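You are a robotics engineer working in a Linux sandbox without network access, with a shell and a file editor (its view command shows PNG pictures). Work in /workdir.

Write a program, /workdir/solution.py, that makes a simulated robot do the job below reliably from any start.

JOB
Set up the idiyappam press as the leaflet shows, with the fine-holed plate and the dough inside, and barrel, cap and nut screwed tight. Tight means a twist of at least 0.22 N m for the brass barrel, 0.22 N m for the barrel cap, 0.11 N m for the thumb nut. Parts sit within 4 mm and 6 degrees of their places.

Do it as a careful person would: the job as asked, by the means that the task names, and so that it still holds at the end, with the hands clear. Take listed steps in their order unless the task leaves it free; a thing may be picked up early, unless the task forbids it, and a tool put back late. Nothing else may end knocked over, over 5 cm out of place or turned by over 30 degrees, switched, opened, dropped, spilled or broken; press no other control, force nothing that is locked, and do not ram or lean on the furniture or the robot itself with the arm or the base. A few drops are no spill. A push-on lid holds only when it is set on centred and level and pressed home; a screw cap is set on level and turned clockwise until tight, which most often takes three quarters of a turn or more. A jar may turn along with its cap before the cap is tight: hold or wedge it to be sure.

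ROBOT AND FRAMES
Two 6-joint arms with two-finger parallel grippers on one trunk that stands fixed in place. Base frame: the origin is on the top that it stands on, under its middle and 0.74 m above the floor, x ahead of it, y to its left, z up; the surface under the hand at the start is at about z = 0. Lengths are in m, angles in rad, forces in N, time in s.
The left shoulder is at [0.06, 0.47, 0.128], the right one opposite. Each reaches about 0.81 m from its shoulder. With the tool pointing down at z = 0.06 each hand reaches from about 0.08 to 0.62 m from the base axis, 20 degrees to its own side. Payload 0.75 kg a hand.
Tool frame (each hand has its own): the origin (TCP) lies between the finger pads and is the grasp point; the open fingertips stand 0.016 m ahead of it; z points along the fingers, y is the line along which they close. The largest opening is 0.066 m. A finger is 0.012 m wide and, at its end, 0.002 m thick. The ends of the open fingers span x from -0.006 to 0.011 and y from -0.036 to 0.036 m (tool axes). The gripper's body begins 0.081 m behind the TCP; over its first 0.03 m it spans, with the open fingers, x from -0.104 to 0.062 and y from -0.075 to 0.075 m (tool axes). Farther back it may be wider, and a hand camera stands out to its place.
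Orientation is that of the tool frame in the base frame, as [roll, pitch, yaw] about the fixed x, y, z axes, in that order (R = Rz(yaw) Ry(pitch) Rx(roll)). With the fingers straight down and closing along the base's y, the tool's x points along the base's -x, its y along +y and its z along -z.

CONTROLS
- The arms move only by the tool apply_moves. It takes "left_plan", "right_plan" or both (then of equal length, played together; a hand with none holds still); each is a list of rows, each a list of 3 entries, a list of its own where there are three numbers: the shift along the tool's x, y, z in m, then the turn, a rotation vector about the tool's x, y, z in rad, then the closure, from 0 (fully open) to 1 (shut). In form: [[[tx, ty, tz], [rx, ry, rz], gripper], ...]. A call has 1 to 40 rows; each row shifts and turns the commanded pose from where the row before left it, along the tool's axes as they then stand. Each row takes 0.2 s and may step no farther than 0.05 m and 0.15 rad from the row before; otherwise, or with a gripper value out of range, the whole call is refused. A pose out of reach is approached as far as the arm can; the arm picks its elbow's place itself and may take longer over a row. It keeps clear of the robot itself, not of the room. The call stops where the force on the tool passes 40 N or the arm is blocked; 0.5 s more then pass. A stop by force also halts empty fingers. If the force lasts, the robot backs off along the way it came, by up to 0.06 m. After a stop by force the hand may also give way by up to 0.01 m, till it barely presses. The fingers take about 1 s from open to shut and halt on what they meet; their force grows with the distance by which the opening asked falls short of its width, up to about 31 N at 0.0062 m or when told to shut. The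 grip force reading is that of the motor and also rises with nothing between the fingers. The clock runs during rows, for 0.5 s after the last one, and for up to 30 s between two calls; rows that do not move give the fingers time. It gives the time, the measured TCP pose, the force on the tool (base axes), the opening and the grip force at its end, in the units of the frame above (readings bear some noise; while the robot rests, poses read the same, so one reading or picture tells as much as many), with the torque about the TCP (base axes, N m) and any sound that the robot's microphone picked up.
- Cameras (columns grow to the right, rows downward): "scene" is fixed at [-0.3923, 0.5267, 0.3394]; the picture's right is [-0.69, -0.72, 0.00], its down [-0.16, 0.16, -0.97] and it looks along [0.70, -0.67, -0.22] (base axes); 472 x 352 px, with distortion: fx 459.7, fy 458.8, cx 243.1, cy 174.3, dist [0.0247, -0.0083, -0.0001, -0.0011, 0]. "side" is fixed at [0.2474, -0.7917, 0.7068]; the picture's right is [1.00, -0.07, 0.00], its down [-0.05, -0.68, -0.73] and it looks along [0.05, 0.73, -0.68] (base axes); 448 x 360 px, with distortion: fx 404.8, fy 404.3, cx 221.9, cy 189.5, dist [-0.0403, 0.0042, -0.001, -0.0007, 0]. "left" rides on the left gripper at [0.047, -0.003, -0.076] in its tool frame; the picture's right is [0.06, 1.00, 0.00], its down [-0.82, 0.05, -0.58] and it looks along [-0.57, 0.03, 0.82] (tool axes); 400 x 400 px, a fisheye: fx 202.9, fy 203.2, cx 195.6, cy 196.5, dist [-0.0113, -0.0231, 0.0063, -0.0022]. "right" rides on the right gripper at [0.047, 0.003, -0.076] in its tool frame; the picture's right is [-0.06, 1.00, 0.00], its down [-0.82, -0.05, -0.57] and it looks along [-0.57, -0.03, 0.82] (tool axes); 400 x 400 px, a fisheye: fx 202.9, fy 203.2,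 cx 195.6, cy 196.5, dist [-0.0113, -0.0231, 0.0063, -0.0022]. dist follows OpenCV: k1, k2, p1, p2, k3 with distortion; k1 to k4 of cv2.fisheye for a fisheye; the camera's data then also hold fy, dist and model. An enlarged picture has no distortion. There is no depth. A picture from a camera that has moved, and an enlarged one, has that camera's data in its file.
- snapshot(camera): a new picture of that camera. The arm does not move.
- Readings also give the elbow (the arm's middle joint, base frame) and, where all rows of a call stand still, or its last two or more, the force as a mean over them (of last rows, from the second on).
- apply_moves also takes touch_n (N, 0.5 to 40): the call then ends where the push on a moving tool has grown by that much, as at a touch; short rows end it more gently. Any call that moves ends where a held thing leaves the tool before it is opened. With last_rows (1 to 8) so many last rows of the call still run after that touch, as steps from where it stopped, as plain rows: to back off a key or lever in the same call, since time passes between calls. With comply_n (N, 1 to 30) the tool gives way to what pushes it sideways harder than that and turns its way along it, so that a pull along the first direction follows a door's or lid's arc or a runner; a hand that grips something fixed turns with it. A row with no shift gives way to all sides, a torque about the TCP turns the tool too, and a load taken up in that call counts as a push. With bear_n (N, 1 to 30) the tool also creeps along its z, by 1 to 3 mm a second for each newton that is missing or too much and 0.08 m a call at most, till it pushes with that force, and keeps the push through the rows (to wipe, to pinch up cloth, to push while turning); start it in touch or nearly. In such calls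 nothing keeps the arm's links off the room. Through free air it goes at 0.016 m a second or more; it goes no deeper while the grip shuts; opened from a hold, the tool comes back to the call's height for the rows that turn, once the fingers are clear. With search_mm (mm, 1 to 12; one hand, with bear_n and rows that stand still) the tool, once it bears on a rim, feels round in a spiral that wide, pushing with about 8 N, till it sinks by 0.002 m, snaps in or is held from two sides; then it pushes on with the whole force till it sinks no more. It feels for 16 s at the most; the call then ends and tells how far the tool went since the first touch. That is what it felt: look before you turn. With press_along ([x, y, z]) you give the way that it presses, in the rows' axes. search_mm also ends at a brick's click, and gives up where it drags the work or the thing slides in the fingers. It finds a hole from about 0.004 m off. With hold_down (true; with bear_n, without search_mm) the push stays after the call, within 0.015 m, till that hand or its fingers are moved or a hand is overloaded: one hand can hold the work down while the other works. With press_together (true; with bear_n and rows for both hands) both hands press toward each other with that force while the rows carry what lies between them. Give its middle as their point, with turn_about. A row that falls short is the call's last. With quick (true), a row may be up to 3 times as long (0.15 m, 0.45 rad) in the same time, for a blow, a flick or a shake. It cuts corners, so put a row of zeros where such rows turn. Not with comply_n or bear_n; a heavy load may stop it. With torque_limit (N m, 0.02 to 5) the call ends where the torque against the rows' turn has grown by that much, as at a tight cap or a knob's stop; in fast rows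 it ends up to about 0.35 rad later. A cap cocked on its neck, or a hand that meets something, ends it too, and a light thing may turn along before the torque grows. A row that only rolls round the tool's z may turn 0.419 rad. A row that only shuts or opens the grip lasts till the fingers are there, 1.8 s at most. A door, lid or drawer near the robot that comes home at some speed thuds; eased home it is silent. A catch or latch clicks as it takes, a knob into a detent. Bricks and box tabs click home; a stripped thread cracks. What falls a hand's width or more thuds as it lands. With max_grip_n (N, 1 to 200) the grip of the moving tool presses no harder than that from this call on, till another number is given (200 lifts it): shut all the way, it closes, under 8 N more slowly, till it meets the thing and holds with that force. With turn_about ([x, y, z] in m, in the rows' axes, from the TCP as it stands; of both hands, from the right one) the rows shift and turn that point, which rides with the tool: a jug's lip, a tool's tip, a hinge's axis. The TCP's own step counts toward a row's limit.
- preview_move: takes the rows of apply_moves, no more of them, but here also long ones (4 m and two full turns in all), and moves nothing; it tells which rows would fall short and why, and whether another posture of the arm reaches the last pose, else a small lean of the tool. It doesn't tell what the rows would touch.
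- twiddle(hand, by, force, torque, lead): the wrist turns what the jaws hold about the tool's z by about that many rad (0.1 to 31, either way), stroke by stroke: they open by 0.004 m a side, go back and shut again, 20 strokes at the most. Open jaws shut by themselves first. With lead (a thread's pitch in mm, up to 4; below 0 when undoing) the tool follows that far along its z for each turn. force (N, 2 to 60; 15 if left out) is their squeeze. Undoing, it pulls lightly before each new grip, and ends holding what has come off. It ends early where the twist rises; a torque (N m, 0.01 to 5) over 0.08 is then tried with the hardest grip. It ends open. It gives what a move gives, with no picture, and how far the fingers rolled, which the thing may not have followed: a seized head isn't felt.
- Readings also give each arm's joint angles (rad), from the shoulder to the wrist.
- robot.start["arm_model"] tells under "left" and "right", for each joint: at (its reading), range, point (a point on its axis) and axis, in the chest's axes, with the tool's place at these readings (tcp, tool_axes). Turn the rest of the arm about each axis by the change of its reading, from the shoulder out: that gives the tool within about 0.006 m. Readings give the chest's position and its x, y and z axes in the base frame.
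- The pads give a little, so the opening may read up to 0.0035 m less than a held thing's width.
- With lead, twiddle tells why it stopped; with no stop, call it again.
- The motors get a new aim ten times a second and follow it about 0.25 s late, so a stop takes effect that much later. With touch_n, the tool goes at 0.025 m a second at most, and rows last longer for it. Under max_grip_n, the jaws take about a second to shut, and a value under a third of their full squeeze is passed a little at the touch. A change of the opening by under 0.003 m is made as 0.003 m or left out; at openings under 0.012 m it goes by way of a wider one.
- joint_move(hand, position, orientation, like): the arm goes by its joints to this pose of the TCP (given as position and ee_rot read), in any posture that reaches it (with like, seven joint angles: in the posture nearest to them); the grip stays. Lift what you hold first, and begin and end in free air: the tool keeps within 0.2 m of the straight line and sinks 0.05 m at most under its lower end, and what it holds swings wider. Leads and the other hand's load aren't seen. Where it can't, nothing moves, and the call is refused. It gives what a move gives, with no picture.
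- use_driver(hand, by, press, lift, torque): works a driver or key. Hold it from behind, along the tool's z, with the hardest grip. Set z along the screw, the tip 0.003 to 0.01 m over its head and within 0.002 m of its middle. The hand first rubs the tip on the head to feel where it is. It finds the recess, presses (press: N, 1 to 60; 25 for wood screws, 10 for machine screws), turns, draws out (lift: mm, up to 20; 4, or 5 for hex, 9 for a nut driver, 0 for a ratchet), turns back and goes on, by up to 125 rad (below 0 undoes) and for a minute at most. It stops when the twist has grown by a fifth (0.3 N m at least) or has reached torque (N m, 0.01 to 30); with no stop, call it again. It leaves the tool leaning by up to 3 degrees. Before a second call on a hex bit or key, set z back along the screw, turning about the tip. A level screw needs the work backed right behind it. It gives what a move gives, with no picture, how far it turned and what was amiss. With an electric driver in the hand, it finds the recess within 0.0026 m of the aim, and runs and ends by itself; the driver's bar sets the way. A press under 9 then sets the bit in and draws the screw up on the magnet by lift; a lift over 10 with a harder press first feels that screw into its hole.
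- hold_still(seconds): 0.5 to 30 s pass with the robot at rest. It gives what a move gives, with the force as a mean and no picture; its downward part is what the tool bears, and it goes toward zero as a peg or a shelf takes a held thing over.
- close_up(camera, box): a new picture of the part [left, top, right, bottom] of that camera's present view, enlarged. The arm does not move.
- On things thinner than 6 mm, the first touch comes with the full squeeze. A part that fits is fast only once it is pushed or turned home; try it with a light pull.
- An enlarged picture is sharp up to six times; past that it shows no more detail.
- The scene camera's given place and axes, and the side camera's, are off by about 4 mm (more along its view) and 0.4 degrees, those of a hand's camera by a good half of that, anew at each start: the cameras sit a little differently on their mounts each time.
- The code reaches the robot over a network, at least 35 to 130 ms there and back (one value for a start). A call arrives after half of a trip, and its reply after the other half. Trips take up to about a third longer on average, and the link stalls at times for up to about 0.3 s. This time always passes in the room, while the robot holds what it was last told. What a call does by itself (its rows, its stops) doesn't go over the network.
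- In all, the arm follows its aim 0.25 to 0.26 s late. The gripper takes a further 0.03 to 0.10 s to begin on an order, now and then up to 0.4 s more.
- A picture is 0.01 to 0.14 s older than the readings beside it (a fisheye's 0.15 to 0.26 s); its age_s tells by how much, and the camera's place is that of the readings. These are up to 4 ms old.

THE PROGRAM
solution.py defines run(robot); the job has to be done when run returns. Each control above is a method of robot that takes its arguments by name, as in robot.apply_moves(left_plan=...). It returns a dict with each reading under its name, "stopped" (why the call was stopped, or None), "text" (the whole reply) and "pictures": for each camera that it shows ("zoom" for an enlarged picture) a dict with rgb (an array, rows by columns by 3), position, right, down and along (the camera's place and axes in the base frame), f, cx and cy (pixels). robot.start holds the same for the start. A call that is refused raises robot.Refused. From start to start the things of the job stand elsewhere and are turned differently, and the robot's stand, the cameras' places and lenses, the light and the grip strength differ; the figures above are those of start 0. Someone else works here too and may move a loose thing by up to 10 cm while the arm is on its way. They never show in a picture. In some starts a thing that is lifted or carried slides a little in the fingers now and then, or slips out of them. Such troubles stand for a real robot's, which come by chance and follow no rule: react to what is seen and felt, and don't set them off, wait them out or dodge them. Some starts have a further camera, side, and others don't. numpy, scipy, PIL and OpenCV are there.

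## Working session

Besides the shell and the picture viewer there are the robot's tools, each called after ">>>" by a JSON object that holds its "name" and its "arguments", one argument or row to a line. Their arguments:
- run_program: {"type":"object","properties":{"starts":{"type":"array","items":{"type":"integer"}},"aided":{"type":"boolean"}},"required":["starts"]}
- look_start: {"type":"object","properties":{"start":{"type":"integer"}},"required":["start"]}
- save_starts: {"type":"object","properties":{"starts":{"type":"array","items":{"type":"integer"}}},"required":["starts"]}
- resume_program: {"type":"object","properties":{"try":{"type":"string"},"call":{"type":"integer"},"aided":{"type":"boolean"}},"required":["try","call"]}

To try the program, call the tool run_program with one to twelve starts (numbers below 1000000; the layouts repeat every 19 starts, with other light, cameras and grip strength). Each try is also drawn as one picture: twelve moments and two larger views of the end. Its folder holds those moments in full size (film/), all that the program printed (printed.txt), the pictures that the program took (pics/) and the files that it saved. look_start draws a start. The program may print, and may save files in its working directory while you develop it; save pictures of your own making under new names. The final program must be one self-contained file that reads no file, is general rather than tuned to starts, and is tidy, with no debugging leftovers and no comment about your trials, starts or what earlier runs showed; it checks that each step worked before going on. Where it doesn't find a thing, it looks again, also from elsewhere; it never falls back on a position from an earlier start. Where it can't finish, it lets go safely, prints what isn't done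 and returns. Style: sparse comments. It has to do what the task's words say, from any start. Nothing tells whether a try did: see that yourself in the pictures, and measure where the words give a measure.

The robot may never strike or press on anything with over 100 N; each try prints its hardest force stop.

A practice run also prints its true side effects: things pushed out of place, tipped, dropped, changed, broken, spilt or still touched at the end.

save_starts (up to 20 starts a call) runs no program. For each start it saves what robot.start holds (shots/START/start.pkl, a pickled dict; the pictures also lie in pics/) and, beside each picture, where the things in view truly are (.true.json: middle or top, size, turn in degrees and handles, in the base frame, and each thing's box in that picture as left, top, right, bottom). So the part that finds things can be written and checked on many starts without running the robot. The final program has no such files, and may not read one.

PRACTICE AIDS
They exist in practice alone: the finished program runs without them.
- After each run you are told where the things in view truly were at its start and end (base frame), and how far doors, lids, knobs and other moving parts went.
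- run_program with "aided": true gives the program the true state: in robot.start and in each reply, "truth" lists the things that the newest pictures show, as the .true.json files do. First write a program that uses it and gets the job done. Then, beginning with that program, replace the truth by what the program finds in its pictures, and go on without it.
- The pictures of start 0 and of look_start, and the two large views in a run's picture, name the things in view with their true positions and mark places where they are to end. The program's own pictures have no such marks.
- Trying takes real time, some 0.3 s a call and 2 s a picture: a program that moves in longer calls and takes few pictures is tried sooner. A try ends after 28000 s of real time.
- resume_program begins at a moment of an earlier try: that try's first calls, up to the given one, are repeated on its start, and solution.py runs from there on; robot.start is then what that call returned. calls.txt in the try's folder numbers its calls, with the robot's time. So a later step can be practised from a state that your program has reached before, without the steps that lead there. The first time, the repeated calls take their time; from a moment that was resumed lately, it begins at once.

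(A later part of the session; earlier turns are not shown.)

```bash
cd /workdir; cat src/g_find.py src/h_cell.py
```

```text
# ---------------------------------------------------------------- finding things

ON_TABLE = [0.01, 0.01, 0.0001, 0.002, 0.002, 0.3]
NEAR_BY = [0.008, 0.008, 0.003, 0.015, 0.015, 0.3]
ROUGHLY = [0.02, 0.02, 0.02, 0.1, 0.1, 0.3]
ANYHOW = [0.02, 0.02, 0.02, 0.3, 0.3, 0.3]


def overlap(view, thing, T):
    """How well the thing at T covers its colour in the view (None if out of sight), and a better T."""
    pieces = [view.project(apply(T, P)) for P in thing.patch.pieces]
    uv, middle = np.concatenate(pieces), apply(T, thing.patch.middle)
    if view.sample(view.free, uv).mean() < 0.55:
        return None, T
    pad = int(0.012 * view.focal[0] / norm(middle - view.eye)) + 1
    low, high = np.clip(uv.min(0) - pad, 0, None).astype(int), np.clip(uv.max(0) + pad, 0, view.size).astype(int)
    window = np.s_[low[1]:high[1], low[0]:high[0]]
    free = view.free[window]
    drawn = paint(np.zeros(free.shape, np.uint8), [piece - low for piece in pieces], 1)
    seen = view.colours[thing.colour][window] & free & (cv2.dilate(drawn, np.ones((2 * pad + 1,) * 2)) > 0)
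    drawn = (drawn > 0) & free
    if not seen.any() or not drawn.any():
        return 0.0, T
    step = (np.argwhere(seen).mean(0) - np.argwhere(drawn).mean(0))[::-1]
    shift = view.at_height(view.project(middle[None]) + step, middle[2])[0] - middle
    return (seen & drawn).sum() / (seen | drawn).sum(), shifted(T, shift)


def match(views, thing, T):
    scores = [s for s in (overlap(view, thing, T)[0] for view in views) if s is not None]
    return sum(scores) / (len(scores) + 0.2)


def turned(thing, T, angle):
    middle = pose(thing.centre(T))
    return middle @ spin(angle) @ inverse(middle) @ T


def matched(thing, T, like):
    """T turned about its own axis, as far as the thing's symmetry allows, to be most like another pose."""
    turn = heading(like[:3, 0] @ T[:3, :3])
    return T @ spin(turn - wrap(turn, thing.period) if thing.period else turn)


def is_round(thing, T):
    return not thing.period and abs(T[2, 2]) > 0.99


def align(view, thing, T):
    """T shifted and turned on the table to cover the thing's colour."""
    for angle in (0.2, 0.1, 0.05):
        options = [T] if is_round(thing, T) else [turned(thing, T, a) for a in (0, -angle, angle)]
        T = max((overlap(view, thing, S) for S in options), key=lambda result: result[0] or 0)[1]
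    return T


def blobs(view, colour):
    """Middles and areas of the patches of a colour; thin glints are left out."""
    mask = (view.colours[colour] & view.free).astype(np.uint8)
    kernel = np.ones((1 + 2 * int(view.focal[0] / 100),) * 2, np.uint8)
    mask = cv2.morphologyEx(mask, cv2.MORPH_OPEN if colour in ("steel", "white") else cv2.MORPH_CLOSE, kernel)
    _, _, stats, middles = cv2.connectedComponentsWithStats(mask)
    return [(uv, area) for uv, area in zip(middles[1:], stats[1:, 4]) if area > 25]


def guesses(view, thing, allowed):
    for (uv, area), rest in itertools.product(blobs(view, thing.colour), thing.rests):
        middle = apply(rest, thing.patch.middle)
        spot = view.at_height(uv, middle[2])[0]
        extent = np.sqrt(area) * norm(spot - view.eye) / view.focal[0]
        if allowed(spot) and 0.35 < extent / thing.patch.radius < 3:
            period = thing.period if thing.period and rest[2, 2] > 0.99 else 2 * np.pi
            angles = [0] if is_round(thing, rest) else np.arange(0, period - 0.01, 0.45)
            options = [pose(spot) @ spin(a) @ pose(-middle) @ rest for a in angles]
            scored = sorted(((overlap(view, thing, T)[0] or 0, i) for i, T in enumerate(options)), reverse=True)
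            yield from (align(view, thing, options[i]) for score, i in scored[:2] if score > 0.25)


def alike(thing, A, B):
    turn = abs(wrap(heading(A[:, 0]) - heading(B[:, 0]), thing.period or 2 * np.pi))
    return norm(A[:3, 3] - B[:3, 3]) < 0.008 and A[:3, 2] @ B[:3, 2] > 0.95 and (turn < 0.3 or is_round(thing, A))


def candidates(views, thing, allowed, hiders=(), spread=ON_TABLE):
    """The likeliest poses of the thing, best first, each with a score of colour and edges."""
    scored = [(match(views, thing, T), T) for view in views for T in guesses(view, thing, allowed)]
    distinct = []
    for score, T in sorted(scored, key=lambda item: -item[0]):
        if score > 0.25 and len(distinct) < 5 and not any(alike(thing, T, S) for S in distinct):
            distinct.append(T)
    found = []
    for T in distinct:
        near = sorted(views, key=lambda view: -(overlap(view, thing, T)[0] or 0))[:4]
        blurs = WIDE[4 - min(int(near[0].focal[0] / 100), 4):]
        fit = Fit(near, thing.shape, T, spread, hiders, blurs)
        found.append(((match(views, thing, fit.T) + fit.quality) / 2, fit.T))
    return sorted(found, key=lambda item: 0.05 * lean(item[1]) - item[0])


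def legs_heading(sights):
    """The stand's turn that puts its legs on brass; each sight is a view and the stand's place in it."""
    legs, turns, votes = Shape(*LEGS, grain=4).points, around(120)[:40], np.zeros(40)
    for view, place in sights:
        brass = view.free * (2 * view.colours["brass"] - 1)
        votes += [view.sample(brass, view.project(place + legs @ rot_z(turn).T)).sum() for turn in turns]
    return turns[votes.argmax()]


class Strays:
    """Pictures that are 1 where a colour shows that no known thing explains, and -1 where it is absent."""

    def __init__(self, views, colour, known):
        self.views, self.pictures = views, []
        for view in views:
            grain = view.focal[0] / 150
            kernel = np.ones((int(2 * grain),) * 2)
            shown = cv2.morphologyEx(view.colours[colour].astype(np.uint8), cv2.MORPH_CLOSE, kernel)
            pieces = [view.project(apply(thing.T, P)) for thing in known for P in thing.patch.pieces]
            self.pictures.append(cv2.GaussianBlur(paint((2.0 * shown - 1) * view.free, pieces, 0), (0, 0), grain))

    def likeliest_spot(self):
        grid = np.moveaxis(np.mgrid[-0.04:0.6:0.005, -0.66:0.66:0.005, 0.008:0.04:0.012], 0, -1)
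        P = grid.reshape(-1, 3)
        votes = sum(view.sample(picture, view.project(P)) for view, picture in zip(self.views, self.pictures))
        votes = cv2.GaussianBlur(votes.reshape(grid.shape[:3]), (0, 0), 1.4)
        return P[votes.argmax()] if votes.max() > 0.5 else None

    def covered(self, clouds):
        """For each cloud of points, about how much of the colour it covers, less what it covers besides."""
        total = 0
        for view, picture in zip(self.views, self.pictures):
            uv = view.project(clouds.reshape(-1, 3))
            share = view.sample(picture, uv).reshape(len(clouds), -1).mean(1)
            uv = uv.reshape(len(clouds), -1, 2) / view.focal
            uv -= uv.mean(1, keepdims=True)
            total += share * np.sqrt(np.abs(np.linalg.det(uv.transpose(0, 2, 1) @ uv)))
        return total

    def poses(self, thing, spot, count=300):
        """Unlike poses near the spot in which the thing covers its colour, by a random search; best first."""
        random = np.random.default_rng(0)
        X = random.choice(thing.shape.points, 90) - thing.shape.middle
        R, p, best = Rotation.random(count, random).as_matrix(), np.tile(spot, (count, 1)), np.full(count, -np.inf)
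        agility = random.choice([0, 0.5], (count, 1))  # half of them keep their turn, so that no way of lying is lost
        for step in np.geomspace(1, 0.04, 150):
            new_R = Rotation.from_rotvec(step * agility * random.normal(size=p.shape)).as_matrix() @ R
            new_p = p + step * 0.012 * random.normal(size=p.shape)
            new_p[:, 2] = np.maximum(new_p[:, 2], -(new_R[:, 2] @ X.T).min(1))
            score = self.covered(X @ new_R.transpose(0, 2, 1) + new_p[:, None])
            better = score > best
            R[better], p[better], best[better] = new_R[better], new_p[better], score[better]
        steepest, found = max(np.pi / 2, *map(lean, thing.rests)) + 0.2, []
        for i in np.argsort(-best):
            T = pose(p[i], R[i]) @ pose(-thing.shape.middle)
            if best[i] > 0.5 * best.max() and lean(T) < steepest and all(T[:3, 2] @ S[:3, 2] < 0.93 for S in found):
                found.append(T)
        return found


def find_leaflet(views, leaflet):
    """The pose at which the sheet is pale and what lies round its lower part is not, or None."""
    face = [(x, 0, z) for x in np.linspace(-0.195, 0.195, 7) for z in (0.015, 0.06, 0.14)]
    sides = [(x, 0, z) for x in (-0.235, 0.235) for z in (0.01, 0.03, 0.06, 0.09)]
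    front = [(x, -0.115, 0) for x in np.linspace(-0.2, 0.2, 7)]
    points = np.r_[apply(SHEET[1], face + sides), front]
    sign = np.r_[np.ones(len(face)), np.full(len(sides) + len(front), -1.4)]
    places = [pose((x, y, 0), rot_z(a)) for x in np.arange(0.36, 0.85, 0.018) for y in np.arange(-0.45, 0.45, 0.025)
              for a in np.arange(-2.0, -1.1, 0.08)]
    P, seen, pale = np.concatenate([apply(T, points) for T in places]), 0.3, 0
    for view in views:
        uv = view.project(P)
        free = view.sample(view.free, uv)
        seen, pale = seen + free, pale + free * (view.sample(view.colours["pale"], uv) - 0.5)
    scores = (pale / seen).reshape(len(places), -1) @ sign / len(sign)
    if scores.max() > 0.2:
        return Fit(views, leaflet.shape, places[scores.argmax()], ON_TABLE, blurs=(5, 3, 2, 1)).T
    return None


def hole_count(view, T):
    """How many separate holes show in the face of a plate at T."""
    x, y = np.mgrid[-0.02:0.02:160j, -0.02:0.02:160j]
    top = 8 * MM if T[:3, 2] @ (view.eye - T[:3, 3]) > 0 else 0
    uv = view.project(apply(T, np.c_[x.ravel(), y.ravel(), np.full(x.size, top)]))
    face = cv2.remap(view.lab[..., 0], uv.reshape(160, 160, 2).astype(np.float32), None, cv2.INTER_LINEAR)
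    ground = cv2.morphologyEx(face, cv2.MORPH_CLOSE, np.ones((15, 15)))
    dark = (face < 0.86 * ground) & (np.hypot(x, y) < 0.02)
    areas = cv2.connectedComponentsWithStats(dark.astype(np.uint8))[2][1:, 4]
    return int(((areas > 6) & (areas < 150)).sum())


def calibrate_mount(arm):
    """Finds where the camera sits on the hand from the open fingertips."""
    tips = Shape(*(Wire((FINGERTIP + [0, arm.width / 2 / MM, 0]) * [1, side, 1]) for side in (-1, 1)))
    view = arm.close_up(apply(arm.tool, tips.points), 0.006)
    view.free[:] = True
    spread = [0.003] * 3 + [0.002] * 3
    fits = [Fit([view], tips, arm.tool @ pose((x, y, 0)), spread, blurs=WIDE)
            for x, y in itertools.product((-0.003, 0, 0.003), repeat=2)]
    best = max(fits, key=quality)
    if best.quality > 0.6:
        arm.mount = arm.seen_mount = inverse(best.T) @ view.T


def most_unlike(postures, count):
    """So many of the postures, as unlike each other as may be, in the order of the wrist's roll."""
    scaled = np.reshape(postures, (-1, 6)) * [2, 2, 2, 1.5, 1.5, 0.5]
    chosen = [0][:len(postures)]
    while len(chosen) < min(count, len(postures)):
        chosen.append(np.min([norm(scaled - scaled[i], axis=1) for i in chosen], 0).argmax())
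    return sorted((postures[i] for i in chosen), key=lambda q: q[5])


def calibrate_joints(arms, sights, stand):
    """Fits the arms' joint offsets to sights (view, fit) of the stand; gives its pose and each sight's miss."""
    spread = np.tile([0.02, 0.006, 0.006, 0.045, 0.02, 0.05] + [0.0004] * 3 + [0.003] * 3, len(arms))
    floor = np.diag([0.0003 ** 2] * 3 + [0.002 ** 2] * 3)
    weights = [np.linalg.inv(np.linalg.cholesky(4 * np.linalg.inv(fit.information + np.eye(6)) + floor))
               for _, fit in sights]
    seen = [inverse(view.T) @ fit.T for view, fit in sights]

    def settle(x):
        for arm, y in zip(arms, x[3:].reshape(-1, 12)):
            arm.offsets, arm.mount = y[:6], nudge(arm.seen_mount, y[6:])
        T = pose((x[0], x[1], 0), rot_z(x[2]))
        return T, [gap(view.arm.tool_at(view.q) @ view.arm.mount @ S, T) for (view, _), S in zip(sights, seen)]

    def residuals(x):
        return np.concatenate([W @ miss for W, miss in zip(weights, settle(x)[1])] + [x[3:] / spread])

    start = np.r_[stand[:2, 3], heading(stand[:, 0]), np.concatenate([np.r_[a.offsets, np.zeros(6)] for a in arms])]
    T, misses = settle(least_squares(residuals, start, loss="soft_l1", x_scale=0.01).x)
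    for arm in arms:
        arm.read(arm.reply)
    return T, norm(np.array(misses)[:, :3], axis=1)


# ---------------------------------------------------------------- the work place

SURVEY = [(0.38, 0.38, 0), (0.32, 0.12, 0), (0.19, 0.1, np.pi), (0.2, 0.3, np.pi)]
SECOND_SURVEY = [(0.17, 0.2, 0), (0.3, 0.56, 0), (0.42, 0.2, 0), (0.3, 0.2, np.pi), (0.1, 0.22, -2.4),
                 (0.26, 0.55, np.pi)]
SURE = 0.48


class Cell:
    """The two arms and what is known of the things round them."""

    def __init__(self, robot):
        self.robot, self.kit = robot, Kit()
        self.arms = [Arm(robot, "left"), Arm(robot, "right")]
        self.arms[0].mate, self.arms[1].mate = self.arms[::-1]
        self.fitted, self.calibrated = [], False

    def known(self, *without):
        return [thing for thing in self.kit.things if thing.T is not None and thing not in without]

    def hiders(self, *without):
        return [(thing.shape, thing.T) for thing in self.known(*without)]

    def room(self, arm, *without, alone=False):
        wall = 0.6 if self.kit.leaflet.T is None else self.kit.leaflet.T[0, 3] + 0.085
        return Room(arm, [] if alone else [arm.mate], self.known(arm.load, *without), wall)

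    def rooms(self, part):
        return [self.room(arm, part, alone=True) for arm in self.arms]

    def travel(self, arm, T):
        q = arm.reach(T, 0)
        if q is None:
            raise Trouble(f"the {arm.side} arm does not reach its place")
        arm.follow(self.room(arm).route(q), rest=2)

    def park(self, arm):
        T = pose((0.3, -0.5 * arm.sign, 0.25), DOWN)
        if norm(gap(T, arm.tool)[:3]) > 0.02:
            self.travel(arm, T)

    def survey(self, spots):
        views = []
        for arm in self.arms:
            self.park(arm.mate)
            for x, y, yaw in spots:
                with contextlib.suppress(Trouble):
                    self.travel(arm, pose((x, -y * arm.sign, 0.25), rot_z(-yaw * arm.sign) @ DOWN))
                    if arm.seen_mount is None:
                        calibrate_mount(arm)
                    views.append(arm.snapshot())
            if arm.seen_mount is None:
                raise Trouble(f"the {arm.side} camera does not show the fingertips")
        return views

    def viewpoints(self, arm, middle, distances):
        """Postures, clear of everything, from which the camera looks at a point. The other arm is parked first."""
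        self.park(arm.mate)
        room, postures = self.room(arm), []
        for tilt, turn, roll, distance in itertools.product((0, 0.35, 0.7), np.arange(-2, 3) * 0.6, around(8),
                                                            distances):
            R = rot_z(heading(middle - arm.shoulder) + turn) @ rot_y(np.pi - tilt) @ rot_z(roll)
            T = pose(middle, R) @ pose((-0.045, 0, -distance))
            q = arm.reach(T)
            if q is not None and T[0, 3] > 0.12 and room.gap(q, OPENING) > 0.033:
                postures.append(q)
        return postures

    def nearest_first(self, spot):
        return sorted(self.arms, key=lambda arm: norm(spot - arm.shoulder))

    def visit(self, arm, postures):
        """Goes to each of the postures that it can get to, and yields there."""
        for q in postures:
            with contextlib.suppress(Trouble):
                arm.follow(self.room(arm).route(q), rest=2)
                yield

    def face(self, middle):
        """Takes a hand's camera near a point; gives the arm."""
        for arm in self.nearest_first(middle):
            postures = sorted(self.viewpoints(arm, middle, (0.07, 0.1)), key=lambda q: norm(q - arm.q) + strain(q))
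            for _ in self.visit(arm, postures[:3]):
                return arm
        raise Trouble("no hand can go near for a close look")

    def view_from_sides(self, thing, spot):
        hiders, views = self.hiders(thing), []
        for arm in self.nearest_first(spot):
            eyes = [(q, (arm.tool_at(q) @ arm.mount)[:3, 3]) for q in self.viewpoints(arm, spot, (0.1, 0.14, 0.2))]
            postures = [q for q, eye in eyes if all(shape.hit(T, eye, spot - eye[None]) > 1 for shape, T in hiders)]
            for _ in self.visit(arm, most_unlike(postures, 4)):
                views.append(arm.close_up(spot[None], thing.shape.radius + 0.035))
            if len(views) > 2:
                break
        return views

    def sight_stand(self, arm, border):
        stand = self.kit.stand
        view = arm.close_up(apply(stand.T, stand.shape.points), border)
        fit = Fit([view], stand.shape, stand.T, ROUGHLY, blurs=WIDE)
        if fit.quality < 0.6:
            for _, T in candidates([view], stand, lambda spot: True, spread=ROUGHLY)[:1]:
                fit = Fit([view], stand.shape, matched(stand, T, stand.T), ROUGHLY, blurs=WIDE)
        return (view, fit) if fit.quality > 0.5 else None

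    def calibrate(self):
        """Learns the arms' joint offsets by looking at the stand from many postures; tells whether they agree."""
        stand, sights, misses = self.kit.stand, [], []
        for arm in self.arms[::-1]:
            pool = [q for q in self.viewpoints(arm, stand.centre(), (0.17, 0.22)) if arm.tool_at(q)[2, 3] > 0.16]
            for i, _ in enumerate(self.visit(arm, most_unlike(pool, 8))):
                sight = self.sight_stand(arm, 0.04 if i < 3 else 0.015)
                if sight:
                    sights.append(sight)
                    stand.T, misses = calibrate_joints(self.arms, sights, stand.T)
        counts = [sum(view.arm is arm and miss < 2 * MM for (view, _), miss in zip(sights, misses))
                  for arm in self.arms]
        return min(counts) >= 6

    def is_vacant(self, spot, *without):
        """Whether a patch of colour at the spot is neither on the leaflet nor on a thing already found."""
        if spot[0] < -0.05 or abs(spot[1]) > 0.66:
            return False
        if self.kit.leaflet.T is not None:
            x, y, _ = apply(inverse(self.kit.leaflet.T), spot)
            if y > 0.1 or (abs(x) < 0.23 and y > -0.1):
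                return False
        return all(other.shape.tree.query(apply(inverse(other.T), spot))[0] > 0.012
                   and norm(spot[:2] - other.centre()[:2]) > 0.02
                   for other in self.known(self.kit.leaflet, self.kit.saucer, *without))

    def find(self, views, thing):
        found = candidates(views, thing, lambda spot: self.is_vacant(spot, thing), self.hiders(thing))
        thing.T = found[0][1] if found and found[0][0] > SURE - 0.08 * (thing.colour == "white") else None
        return thing.T is not None

    def move_press(self, T):
        stand = self.kit.stand
        for part in self.fitted:
            part.T = T @ inverse(stand.T) @ part.T
        stand.T = T

    def find_press(self, views):
        stand, press = self.kit.stand, self.kit.press(self.fitted)
        found = [(score, T, view) for view in views
                 for score, T in candidates([view], press, lambda spot: self.is_vacant(spot, stand, *self.fitted))[:1]]
        score, T, _ = max(found, key=lambda each: each[0], default=(0, None, None))
        if score > SURE:
            T = pose(T[:3, 3], rot_z(legs_heading([(view, S[:3, 3]) for _, S, view in found if apart(S, T) < 0.05])))
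            self.move_press(T if stand.T is None else matched(stand, T, stand.T))
        return score > SURE

    def find_loose(self, views):
        """Finds the plates on their pegs, the things that rest on the table and the dough on its saucer."""
        kit = self.kit
        if kit.rest.T is not None or self.find(views, kit.rest):
            pegs = [kit.rest.T @ pose((x, 0, PEG_TOP)) for x in PEGS]
            seen = [Fit(views, kit.plate.shape, T, ON_TABLE, blurs=(3, 2, 1)).T for T in pegs]
            plates = [plate for plate in (*kit.spares, kit.plate) if plate not in self.fitted]
            for plate, T in zip(plates, [T for T in seen if match(views, kit.plate, T) > 0.45]):
                plate.T = T
        for thing in (kit.barrel, kit.cap, kit.plunger, kit.nut, kit.handle):
            if thing.T is None:
                self.find(views, thing)
        if kit.dough.T is None and self.find(views, kit.dish):
            kit.saucer.T, kit.dough.T = kit.dish.T, shifted(kit.dish.T, SAUCER_FLOOR * UP)
        for thing in (kit.saucer, kit.dough):
            if thing.T is None:
                self.find(views, thing)

    def search(self, views, thing):
        """Looks from several sides at a stray patch of the thing's colour, and finds it there however it lies."""
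        others, hiders, before = self.known(thing), self.hiders(thing), thing.T
        spot = Strays(views, thing.colour, others).likeliest_spot()
        if spot is None:
            return
        thing.T = pose(spot * [1, 1, 0])
        views = self.view_from_sides(thing, spot)
        poses = Strays(views, thing.colour, others).poses(thing, spot) if views else []
        fits = sorted((Fit(views, thing.shape, T, ANYHOW, hiders, WIDE[1:]) for T in poses), key=quality)
        fits = sorted((best_fit(views, thing.shape, fit.T, ANYHOW, hiders) for fit in fits[-4:]), key=quality)
        thing.T = fits[-1].T if fits and fits[-1].quality > SURE else before

    def tell_plates(self):
        """Tells the fine plate from the others by its many holes."""
        kit = self.kit
        for plate in [plate for plate in (kit.plate, *kit.spares) if plate.T is not None]:
            view = self.face(plate.centre()).close_up(apply(plate.T, plate.shape.points), 0.012)
            plate.T = best_fit([view], plate.shape, plate.T, NEAR_BY, self.hiders(plate)).T
            if hole_count(view, plate.T) > 20:
                plate.T, kit.plate.T = kit.plate.T, plate.T
                return
        kit.plate.T = None

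    def take_stock(self, doubted):
        """Looks the table over and finds everything anew, from further places too while something is missing."""
        kit, views = self.kit, []
        loose = [thing for thing in (*kit.parts, *kit.spares) if thing not in self.fitted]
        for spots in (SURVEY, SECOND_SURVEY):
            views += self.survey(spots)
            for thing in self.known(kit.stand, kit.leaflet, *self.fitted):
                thing.T = None
            if kit.leaflet.T is None:
                kit.leaflet.T = find_leaflet(views, kit.leaflet)
            found = self.find_press(views)
            if found and not self.calibrated:
                self.calibrated = self.calibrate()
                if not self.calibrated:
                    raise Trouble("the sights of the stand do not agree")
                for view in views:
                    view.place()
                kit.leaflet.T = find_leaflet(views, kit.leaflet)
            if found:
                self.find_loose(views)
                if all(thing.T is not None for thing in loose):
                    break
        if not found:
            raise Trouble("the stand is not to be seen")
        for thing in loose:
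            if thing.T is None or thing is doubted:
                self.search(views, thing)
        if kit.plate in loose:
            self.tell_plates()
```

```bash
cd /workdir; cat src/c_things.py src/d_view.py
```

```text
# ---------------------------------------------------------------- things

RING = Lathe([(62, 1), (80, 1), (80, 9, 0.5), (78, 11, 0.5), (62, 11)])
HEAD = Lathe([(19, 51), (36, 51), (36, 60), (27.5, 60, 0.2), (27.5, 71, 0.6), (26.5, 72, 0.6), (24.6, 72), (24.6, 68),
              (19, 68)])
LEGS = [rod(rot_z(a) @ upper, rot_z(a) @ lower, 4.9) for a in around(3) + np.pi / 2
        for upper, lower in (((37, 0, 53), (61, 0, 43.5)), ((68, 0, 32), (71, 0, 12)))]
KNEE = np.array([65, 0, 38]) * MM
PLATE = Lathe([(0, 0), (22, 0), (23, 1), (23, 7), (22, 8), (0, 8)])
BARREL = Lathe([(29, 0), (31.5, 0), (31.5, 19), (29.5, 21), (24.5, 21, 0.5), (24.5, 79), (23.5, 80, 0.6),
                (22, 80, 0.6), (21, 79), (21, 16.6), (29, 16.6)])
DOUGH = Lathe([(0, 0), (16.1, 0), (19.35, 3), (19.35, 42), (16.1, 45), (0, 45)])
DISC = Lathe([(0, 0), (19.4, 0), (20.35, 0.9), (20.35, 8.65), (6, 11.8), (0, 11.8)])
STEM = [Lathe([(0, 11.8), (6, 11.8, 0), (6, 78), (0, 78)]), Block((-3.48, -3.48, 78), (3.48, 3.48, 91.9)),
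        Lathe([(0, 91.9), (2.97, 91.9, 0), (2.97, 103.5, 0.5), (2, 105), (0, 105)])]
CAP = Lathe([(26, 0), (28.5, 0), (28.5, 15.5), (27, 17), (12, 17, 0.5), (12, 23), (11, 24), (6.6, 24), (6.6, 14),
             (26, 14)])
HANDLE = Block((-69.7, -11.9, 0.2), (69.7, 11.9, 15.8), hole=8.3)
NUT = Lathe([(0, 12), (3.2, 12, 0), (3.2, 1.2), (4.5, 0), (14.05, 0), (14.05, 12), (11, 16.1, 0.3), (0, 19)])
BOARD = Block((-117.5, -30, 0), (117.5, 30, 12))
SAUCER = Lathe([(0, 0), (30, 0, 0), (48, 9.5, 0.5), (47.5, 11), (30, 4.5, 0.3), (0, 4.5)])
SHEET = Block((-210, 0, 0), (210, 2, 326)), pose((0, -0.0965, 0), rot_x(-35.7 * DEG))
OPENING, FINGER_REACH, RING_RADIUS = 0.066, 0.016, 0.08
FINGER_END = np.array([(-2 * MM, 0, FINGER_REACH), (9 * MM, 0, FINGER_REACH)])
SAUCER_FLOOR, PEG_TOP, PEGS = 4.5 * MM, 22 * MM, (0, -0.08, 0.08)


class Thing:
    """A thing on the table; patch is the part of it that has its colour, period its symmetry about its axis."""

    def __init__(self, name, colour, patch, others=(), period=0.0, grain=9):
        self.name, self.colour, self.period = name, colour, period
        self.patch, self.shape = Shape(*patch, grain=grain), Shape(*patch, *others, grain=grain)
        self.rests = [np.eye(4)]
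        self.T, self.least_fit = None, 0.55

    def add_rests(self, *tilts):
        for tilt in tilts:
            T = pose(R=rot_y(tilt * DEG))
            middle = apply(T, self.shape.middle)
            self.rests.append(shifted(T, -np.r_[middle[:2], apply(T, self.shape.points)[:, 2].min()]))

    def centre(self, T=None):
        return apply(self.T if T is None else T, self.shape.middle)


class Part(Thing):
    """A thing that is handled; it ends `seat` above the table.

    It is gripped across `width` at `height` on its axis, with the fingertips down to `tips`, and put on with
    the hand leaning by `slant` degrees at the most; the hand is clear of it `away` farther back. An arm lifts it
    up to `reach` from its shoulder, and it may swing by about `sway` between the pads.
    A thread is given as the height at which it starts, its pitch and the twist that makes it tight.
    """

    def __init__(self, name, colour, patch, others=(), *, seat, width, height, tips, slant=0, away=60, squeeze=200,
                 give=5, rim=0, reach=0.75, sway=0.1, thread=(0, 0, 0), period=0.0, tilts=()):
        super().__init__(name, colour, patch, others, period)
        self.seat, self.width, self.height, self.tips = seat * MM, width * MM, height * MM, tips * MM
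        self.slant, self.away, self.squeeze, self.give, self.rim = slant * DEG, away * MM, squeeze, give * MM, rim * MM
        self.rise, self.pitch, self.torque = thread[0] * MM, thread[1] * MM, thread[2]
        self.opening = min(OPENING, self.width + 22 * MM)
        self.length = self.shape.points[:, 2].max()
        self.reach, self.sway, self.host = reach, sway, None
        self.add_rests(*tilts)

    def grip(self, turn, tilt):
        """The tool's pose in the part's frame."""
        height, depth = self.height, FINGER_REACH - (self.height - self.tips)
        if abs(tilt) > 40 * DEG:
            height, depth = min(height, 0.56 * self.length), min(depth + 2 * MM, 11 * MM)
        beside = 3 * MM if tilt or (self.slant and not self.torque) else 0
        return spin(turn) @ pose(height * UP, rot_y(np.pi + tilt)) @ pose((-beside, 0, -depth))

    def drop(self, G):
        """How far above its seat the part is let go: on its thread, or so that the fingers stay off a rim."""
        tips = apply(G, FINGER_END)[:, 2].min()
        return max(self.rim + 1.5 * MM - tips - self.seat, self.rise)

    def fills(self, width):
        return -self.give < width - self.width < 2.5 * MM


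class Kit:
    """Everything on the table. The parts are listed in the order in which they go on, each lined up on its host."""

    def __init__(self):
        self.stand = Part("stand", "brass", [HEAD, *LEGS], [RING], seat=0, width=55, height=67.5, tips=62.5,
                          period=2 * np.pi / 3)
        self.leg = Part("stand's leg", "brass", LEGS[:2], seat=0, width=10, height=0, tips=0)
        self.plate = Part("fine-holed plate", "brass", [PLATE], seat=68, width=46, height=6, tips=3.5, slant=15,
                          rim=72)
        self.barrel = Part("barrel", "brass", [BARREL], seat=60, width=49, height=65, tips=55, slant=75, reach=0.62,
                           thread=(8, 3.2, 0.22), tilts=(96.9, 180))
        self.dough = Part("dough", "white", [DOUGH], seat=76, width=38.7, height=36, tips=30, slant=30, squeeze=3,
                          give=12, rim=140, tilts=(90,))
        self.plunger = Part("plunger", "brass", [DISC], STEM, seat=121, width=12, height=66, tips=58, slant=30,
                            period=np.pi / 2, tilts=(100.5,))
        self.cap = Part("cap", "brass", [CAP], seat=128, width=57, height=11.5, tips=7, away=96,
                        thread=(8, 3.2, 0.22), tilts=(90, 180))
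        self.handle = Part("handle", "wood", [HANDLE], seat=199, width=24, height=9, tips=4, away=35, period=np.pi)
        self.nut = Part("nut", "brass", [NUT], seat=215, width=28.4, height=8, tips=4, slant=30, away=22,
                        sway=0.025, thread=(5.5, 1, 0.11), tilts=(90, 180))
        self.nut.least_fit = 0.46  # its side mirrors what is round it
        self.parts = [self.plate, self.barrel, self.dough, self.plunger, self.cap, self.handle, self.nut]
        for part, host in zip(self.parts, [self.stand] * 2 + [self.barrel] * 3 + [self.plunger, self.handle]):
            part.host = host
        self.leaflet = Thing("leaflet", "pale", [SHEET], grain=16)
        self.rest = Thing("plate rest", "warm", [BOARD], period=np.pi)
        self.saucer = Thing("saucer", "steel", [SAUCER])
        self.dish = Thing("dough on its saucer", "white", [rod((0, 0, 48), (0, 0, 49), 17)],
                          [SAUCER, (DOUGH, pose(SAUCER_FLOOR * UP))])
        self.spares = [Thing("spare plate", "brass", [PLATE]) for _ in range(2)]
        self.things = [self.stand, *self.parts, self.leaflet, self.rest, self.saucer, *self.spares]

    def press(self, parts):
        """The stand with these parts on it, as one thing."""
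        brass = [(solid, pose(part.seat * UP) @ T) for part in (self.stand, *parts) if part.colour == "brass"
                 for solid, T in part.patch.solids]
        return Thing("press", "brass", brass, [RING], self.stand.period)


# ---------------------------------------------------------------- pictures

# Convex pieces of the finger on the +y side, y counted from its pad.
FINGER = [np.array(piece) * MM for piece in (
    [(8.5, 0, 16), (-1.3, 0, 16), (8.5, 2, 16), (-1.3, 2, 16), (19.5, 6, -37), (19.5, 25, -37), (-27, 7, -55)],
    [(22, 7, -40), (26, 7, -50), (26, 32, -50), (24, 32, -60), (24, 7, -60), (20, 32, -37), (-27, 7, -55),
     (-13, 6, -71), (10, 32, -71)])]
FINGERTIP = np.array([(-10.6, 2.46, -10), (-1.29, -0.15, 15.62), (8.52, -0.06, 15.87), (8.37, 1.53, 16.29),
                      (13.7, 12.9, -10)])
FINE = (3, 2, 1.4, 1, 0.8)
WIDE = (12, 8, 5, *FINE)


def finger_pieces(width):
    return [(piece + [0, width / 2, 0]) * [1, side, 1] for piece in FINGER for side in (-1, 1)]


def paint(picture, pieces, value):
    """Fills the convex hull of each set of pixels."""
    for uv in pieces:
        cv2.fillConvexPoly(picture, cv2.convexHull(np.clip(uv * 8, -3e5, 3e5).astype(np.int32)), value, shift=3)
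    return picture


def without_cast(rgb):
    """The picture with its greyish parts made grey."""
    greyish = rgb[(rgb.max(2) > 0.2) & (rgb.min(2) > 0.7 * rgb.max(2))]
    if greyish.size < 0.1 * rgb.size:
        return rgb
    grey = np.median(greyish, 0)
    return rgb * grey.mean() / grey


class View:
    """A hand camera's picture, with the arm's joint angles and opening at that time."""

    def __init__(self, picture, arm):
        self.rgb, self.arm, self.q, self.width = picture["rgb"], arm, arm.q, arm.width
        self.size = np.array(self.rgb.shape[1::-1])
        self.focal = np.array([picture["f"], picture.get("fy", picture["f"])])
        self.middle = np.array([picture["cx"], picture["cy"]])
        self.fisheye = np.array(picture["dist"]) if picture.get("model") == "fisheye" else None
        rgb = picture["rgb"].astype(np.float32) / 255
        self.lab = cv2.GaussianBlur(cv2.cvtColor(rgb, cv2.COLOR_RGB2Lab), (0, 0), 0.7)
        self.gx, self.gy = cv2.Scharr(self.lab, -1, 1, 0) / 32, cv2.Scharr(self.lab, -1, 0, 1) / 32
        self.place()
        hue, saturation, value = cv2.split(cv2.cvtColor(without_cast(rgb), cv2.COLOR_RGB2HSV))
        brass = (saturation > 0.42) & (value > 0.1) & (hue > 30) & (hue < 65)
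        wood = (saturation > 0.28) & (value > 0.12) & (hue > 5) & (hue <= 30)
        light = self.lab[..., 0]
        table = np.percentile(light[self.free], 40) if self.free.any() else 0
        nearby = cv2.medianBlur(light.astype(np.uint8), min(int(self.focal[0] / 4) * 2 + 1, 255))
        self.colours = {"brass": brass, "wood": wood, "warm": brass | wood,
                        "pale": (light > table + 14) & (saturation < 0.3),
                        "steel": (light > np.maximum(nearby + 4, table + 9)) & (saturation < 0.3),
                        "white": (light > np.maximum(nearby + 17, table + 24)) & (saturation < 0.3)}

    def place(self):
        """Sets the camera's pose and the mask of usable pixels from the arm's present calibration."""
        self.tool = self.arm.tool_at(self.q)
        self.T = self.tool @ self.arm.mount
        self.eye = self.T[:3, 3]
        fingers = [self.project(apply(self.tool, corners)) for corners in finger_pieces(self.width)]
        free = paint(np.ones(self.rgb.shape[:2], np.uint8), fingers, 0)
        free = cv2.erode(free, np.ones((3, 3), np.uint8), iterations=int(2 + self.focal[0] / 100))
        self.free = free > 0
        if self.fisheye is not None:
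            rows, columns = np.indices(free.shape)
            self.free &= (np.hypot(columns - self.middle[0], rows - self.middle[1]) < 205) & (rows < 340)

    def project(self, P):
        P = (P - self.eye) @ self.T[:3, :3]
        if self.fisheye is None:
            return P[:, :2] / np.maximum(P[:, 2:], MM) * self.focal + self.middle
        r = np.hypot(P[:, 0], P[:, 1]) + 1e-12
        angle = np.minimum(np.arctan2(r, P[:, 2]), 1.5)
        bent = angle * np.polyval(np.r_[self.fisheye[::-1], 1], angle ** 2)
        return P[:, :2] * (bent / r)[:, None] * self.focal + self.middle

    def rays(self, uv):
        xy = (uv - self.middle) / self.focal
        if self.fisheye is not None:
            xy = cv2.fisheye.undistortPoints(xy[None], np.eye(3), self.fisheye)[0]
        return unit(np.c_[xy, np.ones(len(xy))]) @ self.T[:3, :3].T

    def at_height(self, uv, z):
        rays = self.rays(np.reshape(uv, (-1, 2)))
        return self.eye + rays * (z - self.eye[2]) / np.minimum(rays[:, 2:], -1e-3)

    def sample(self, mask, uv):
        inside = ((uv > 3) & (uv < self.size - 4)).all(1)
        u, v = np.where(inside[:, None], uv, 0).round().astype(int).T
        return inside * mask[v, u]

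    def edges_near(self, P, tangents, reach):
        """For each point, the offsets and strengths of the picture's edges that run along its tangent."""
        uv = self.project(P)
        along = unit(self.project(P + tangents * 1e-4) - uv)
        across = along[:, ::-1] * [1, -1]
        d = np.arange(-reach, reach + 0.1, 0.5)
        gx = gy = 0
        for k in (-1.2, 0, 1.2):
            where = (uv[:, None] + d[:, None] * across[:, None] + k * along[:, None]).astype(np.float32)
            gx = gx + cv2.remap(self.gx, where, None, cv2.INTER_CUBIC) / 3
            gy = gy + cv2.remap(self.gy, where, None, cv2.INTER_CUBIC) / 3
        slope, stray = (norm(gx * e[:, 0, None, None] + gy * e[:, 1, None, None], axis=2) for e in (across, along))
        a, b, c = slope[:, :-2], slope[:, 1:-1], slope[:, 2:]
        peak = np.where((b > a) & (b >= c) & (b > 2 * stray[:, 1:-1]), b, 0)
        offset = d[1:-1] + 0.25 * (a - c) / np.minimum(a - 2 * b + c, -1e-6)
        best = np.argsort(-peak, 1)[:, :4]
        peak = np.take_along_axis(peak, best, 1)
        return uv, across, np.take_along_axis(offset, best, 1), peak ** 2 / (peak ** 2 + 4)

    def visible_edges(self, shape, T, hiders):
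        step = 5 * norm(apply(T, shape.middle) - self.eye) / self.focal[0]
        X, tangents, normals, weights = shape.edges(apply(inverse(T), self.eye), step)
        P = apply(T, X + 0.15 * MM * normals)
        seen = self.sample(self.free, self.project(P))
        for other, S in [(shape, T), *hiders]:
            seen[seen] = other.hit(S, P[seen], self.eye - P[seen]) > 1
        return X[seen], tangents[seen], weights[seen]


class Fit:
    """Moves a shape till its edges lie on those in the views.

    spread is how far it may stray from the guess, in shifts and turns along the given axes.
    """

    def __init__(self, views, shape, guess, spread, hiders=(), blurs=FINE, axes=np.eye(3)):
        self.T, self.quality = guess, 0.0
        root = np.kron(np.eye(2), axes) / spread
        for blur in blurs:
            found = [edges for edges in (self.edges(view, shape, hiders, blur) for view in views) if edges]
            if not found:
                self.quality = 0.0
                return
            J, weights, offsets, strengths = (np.concatenate(column) for column in zip(*found))
            step, back = np.zeros(6), gap(guess, self.T)
            prior = root @ root.T * max(weights.sum() / 10, 1)  # the edge points' errors go together
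            for _ in range(8):
                vote = strengths * np.exp(-0.5 * ((offsets - (J @ step)[:, None]) / blur) ** 2)
                total = vote.sum(1)
                trust = weights * total / (total + 0.15)
                weighted = J * trust[:, None] / blur ** 2
                self.information = J.T @ weighted
                wanted = (vote * offsets).sum(1) / (total + 1e-9)
                step = np.linalg.solve(self.information + prior, weighted.T @ wanted + prior @ back)
            self.T, self.quality = nudge(self.T, step), trust.sum() / weights.sum()

    def edges(self, view, shape, hiders, blur):
        """How the shape's visible edge points move across the picture with its pose, and the edges near them."""
        X, tangents, weights = view.visible_edges(shape, self.T, hiders)
        if len(X) < 6:
            return None
        P = apply(self.T, X)
        uv, across, offsets, strengths = view.edges_near(P, tangents @ self.T[:3, :3].T, int(2.5 * blur + 2))
        G = np.stack([((view.project(P + e * 1e-5) - uv) * across).sum(1) / 1e-5 for e in np.eye(3)], 1)
        return np.c_[G, np.cross(P - self.T[:3, 3], G)], weights, offsets, strengths


def best_fit(views, shape, guess, spread, hiders=(), axes=np.eye(3), good=0.7):
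    """Fits from the guess and from poses round it, till one fit is good."""
    steps = np.kron(np.eye(2), axes) * spread
    loosest = [steps[:, i] for i in np.argsort(-norm(steps, axis=0) * ([1] * 3 + [shape.radius] * 2 + [0]))[:3]]
    tries = [(0, FINE), (0, WIDE[2:]), (0, WIDE)] + [(k * d, WIDE[1:]) for d in loosest for k in (-0.6, 0.6)]
    best = None
    for step, blurs in tries:
        fit = Fit(views, shape, nudge(guess, step + np.zeros(6)), spread, hiders, blurs, axes)
        if best is None or fit.quality > best.quality:
            best = fit
        if best.quality > good:
            break
    return best
```

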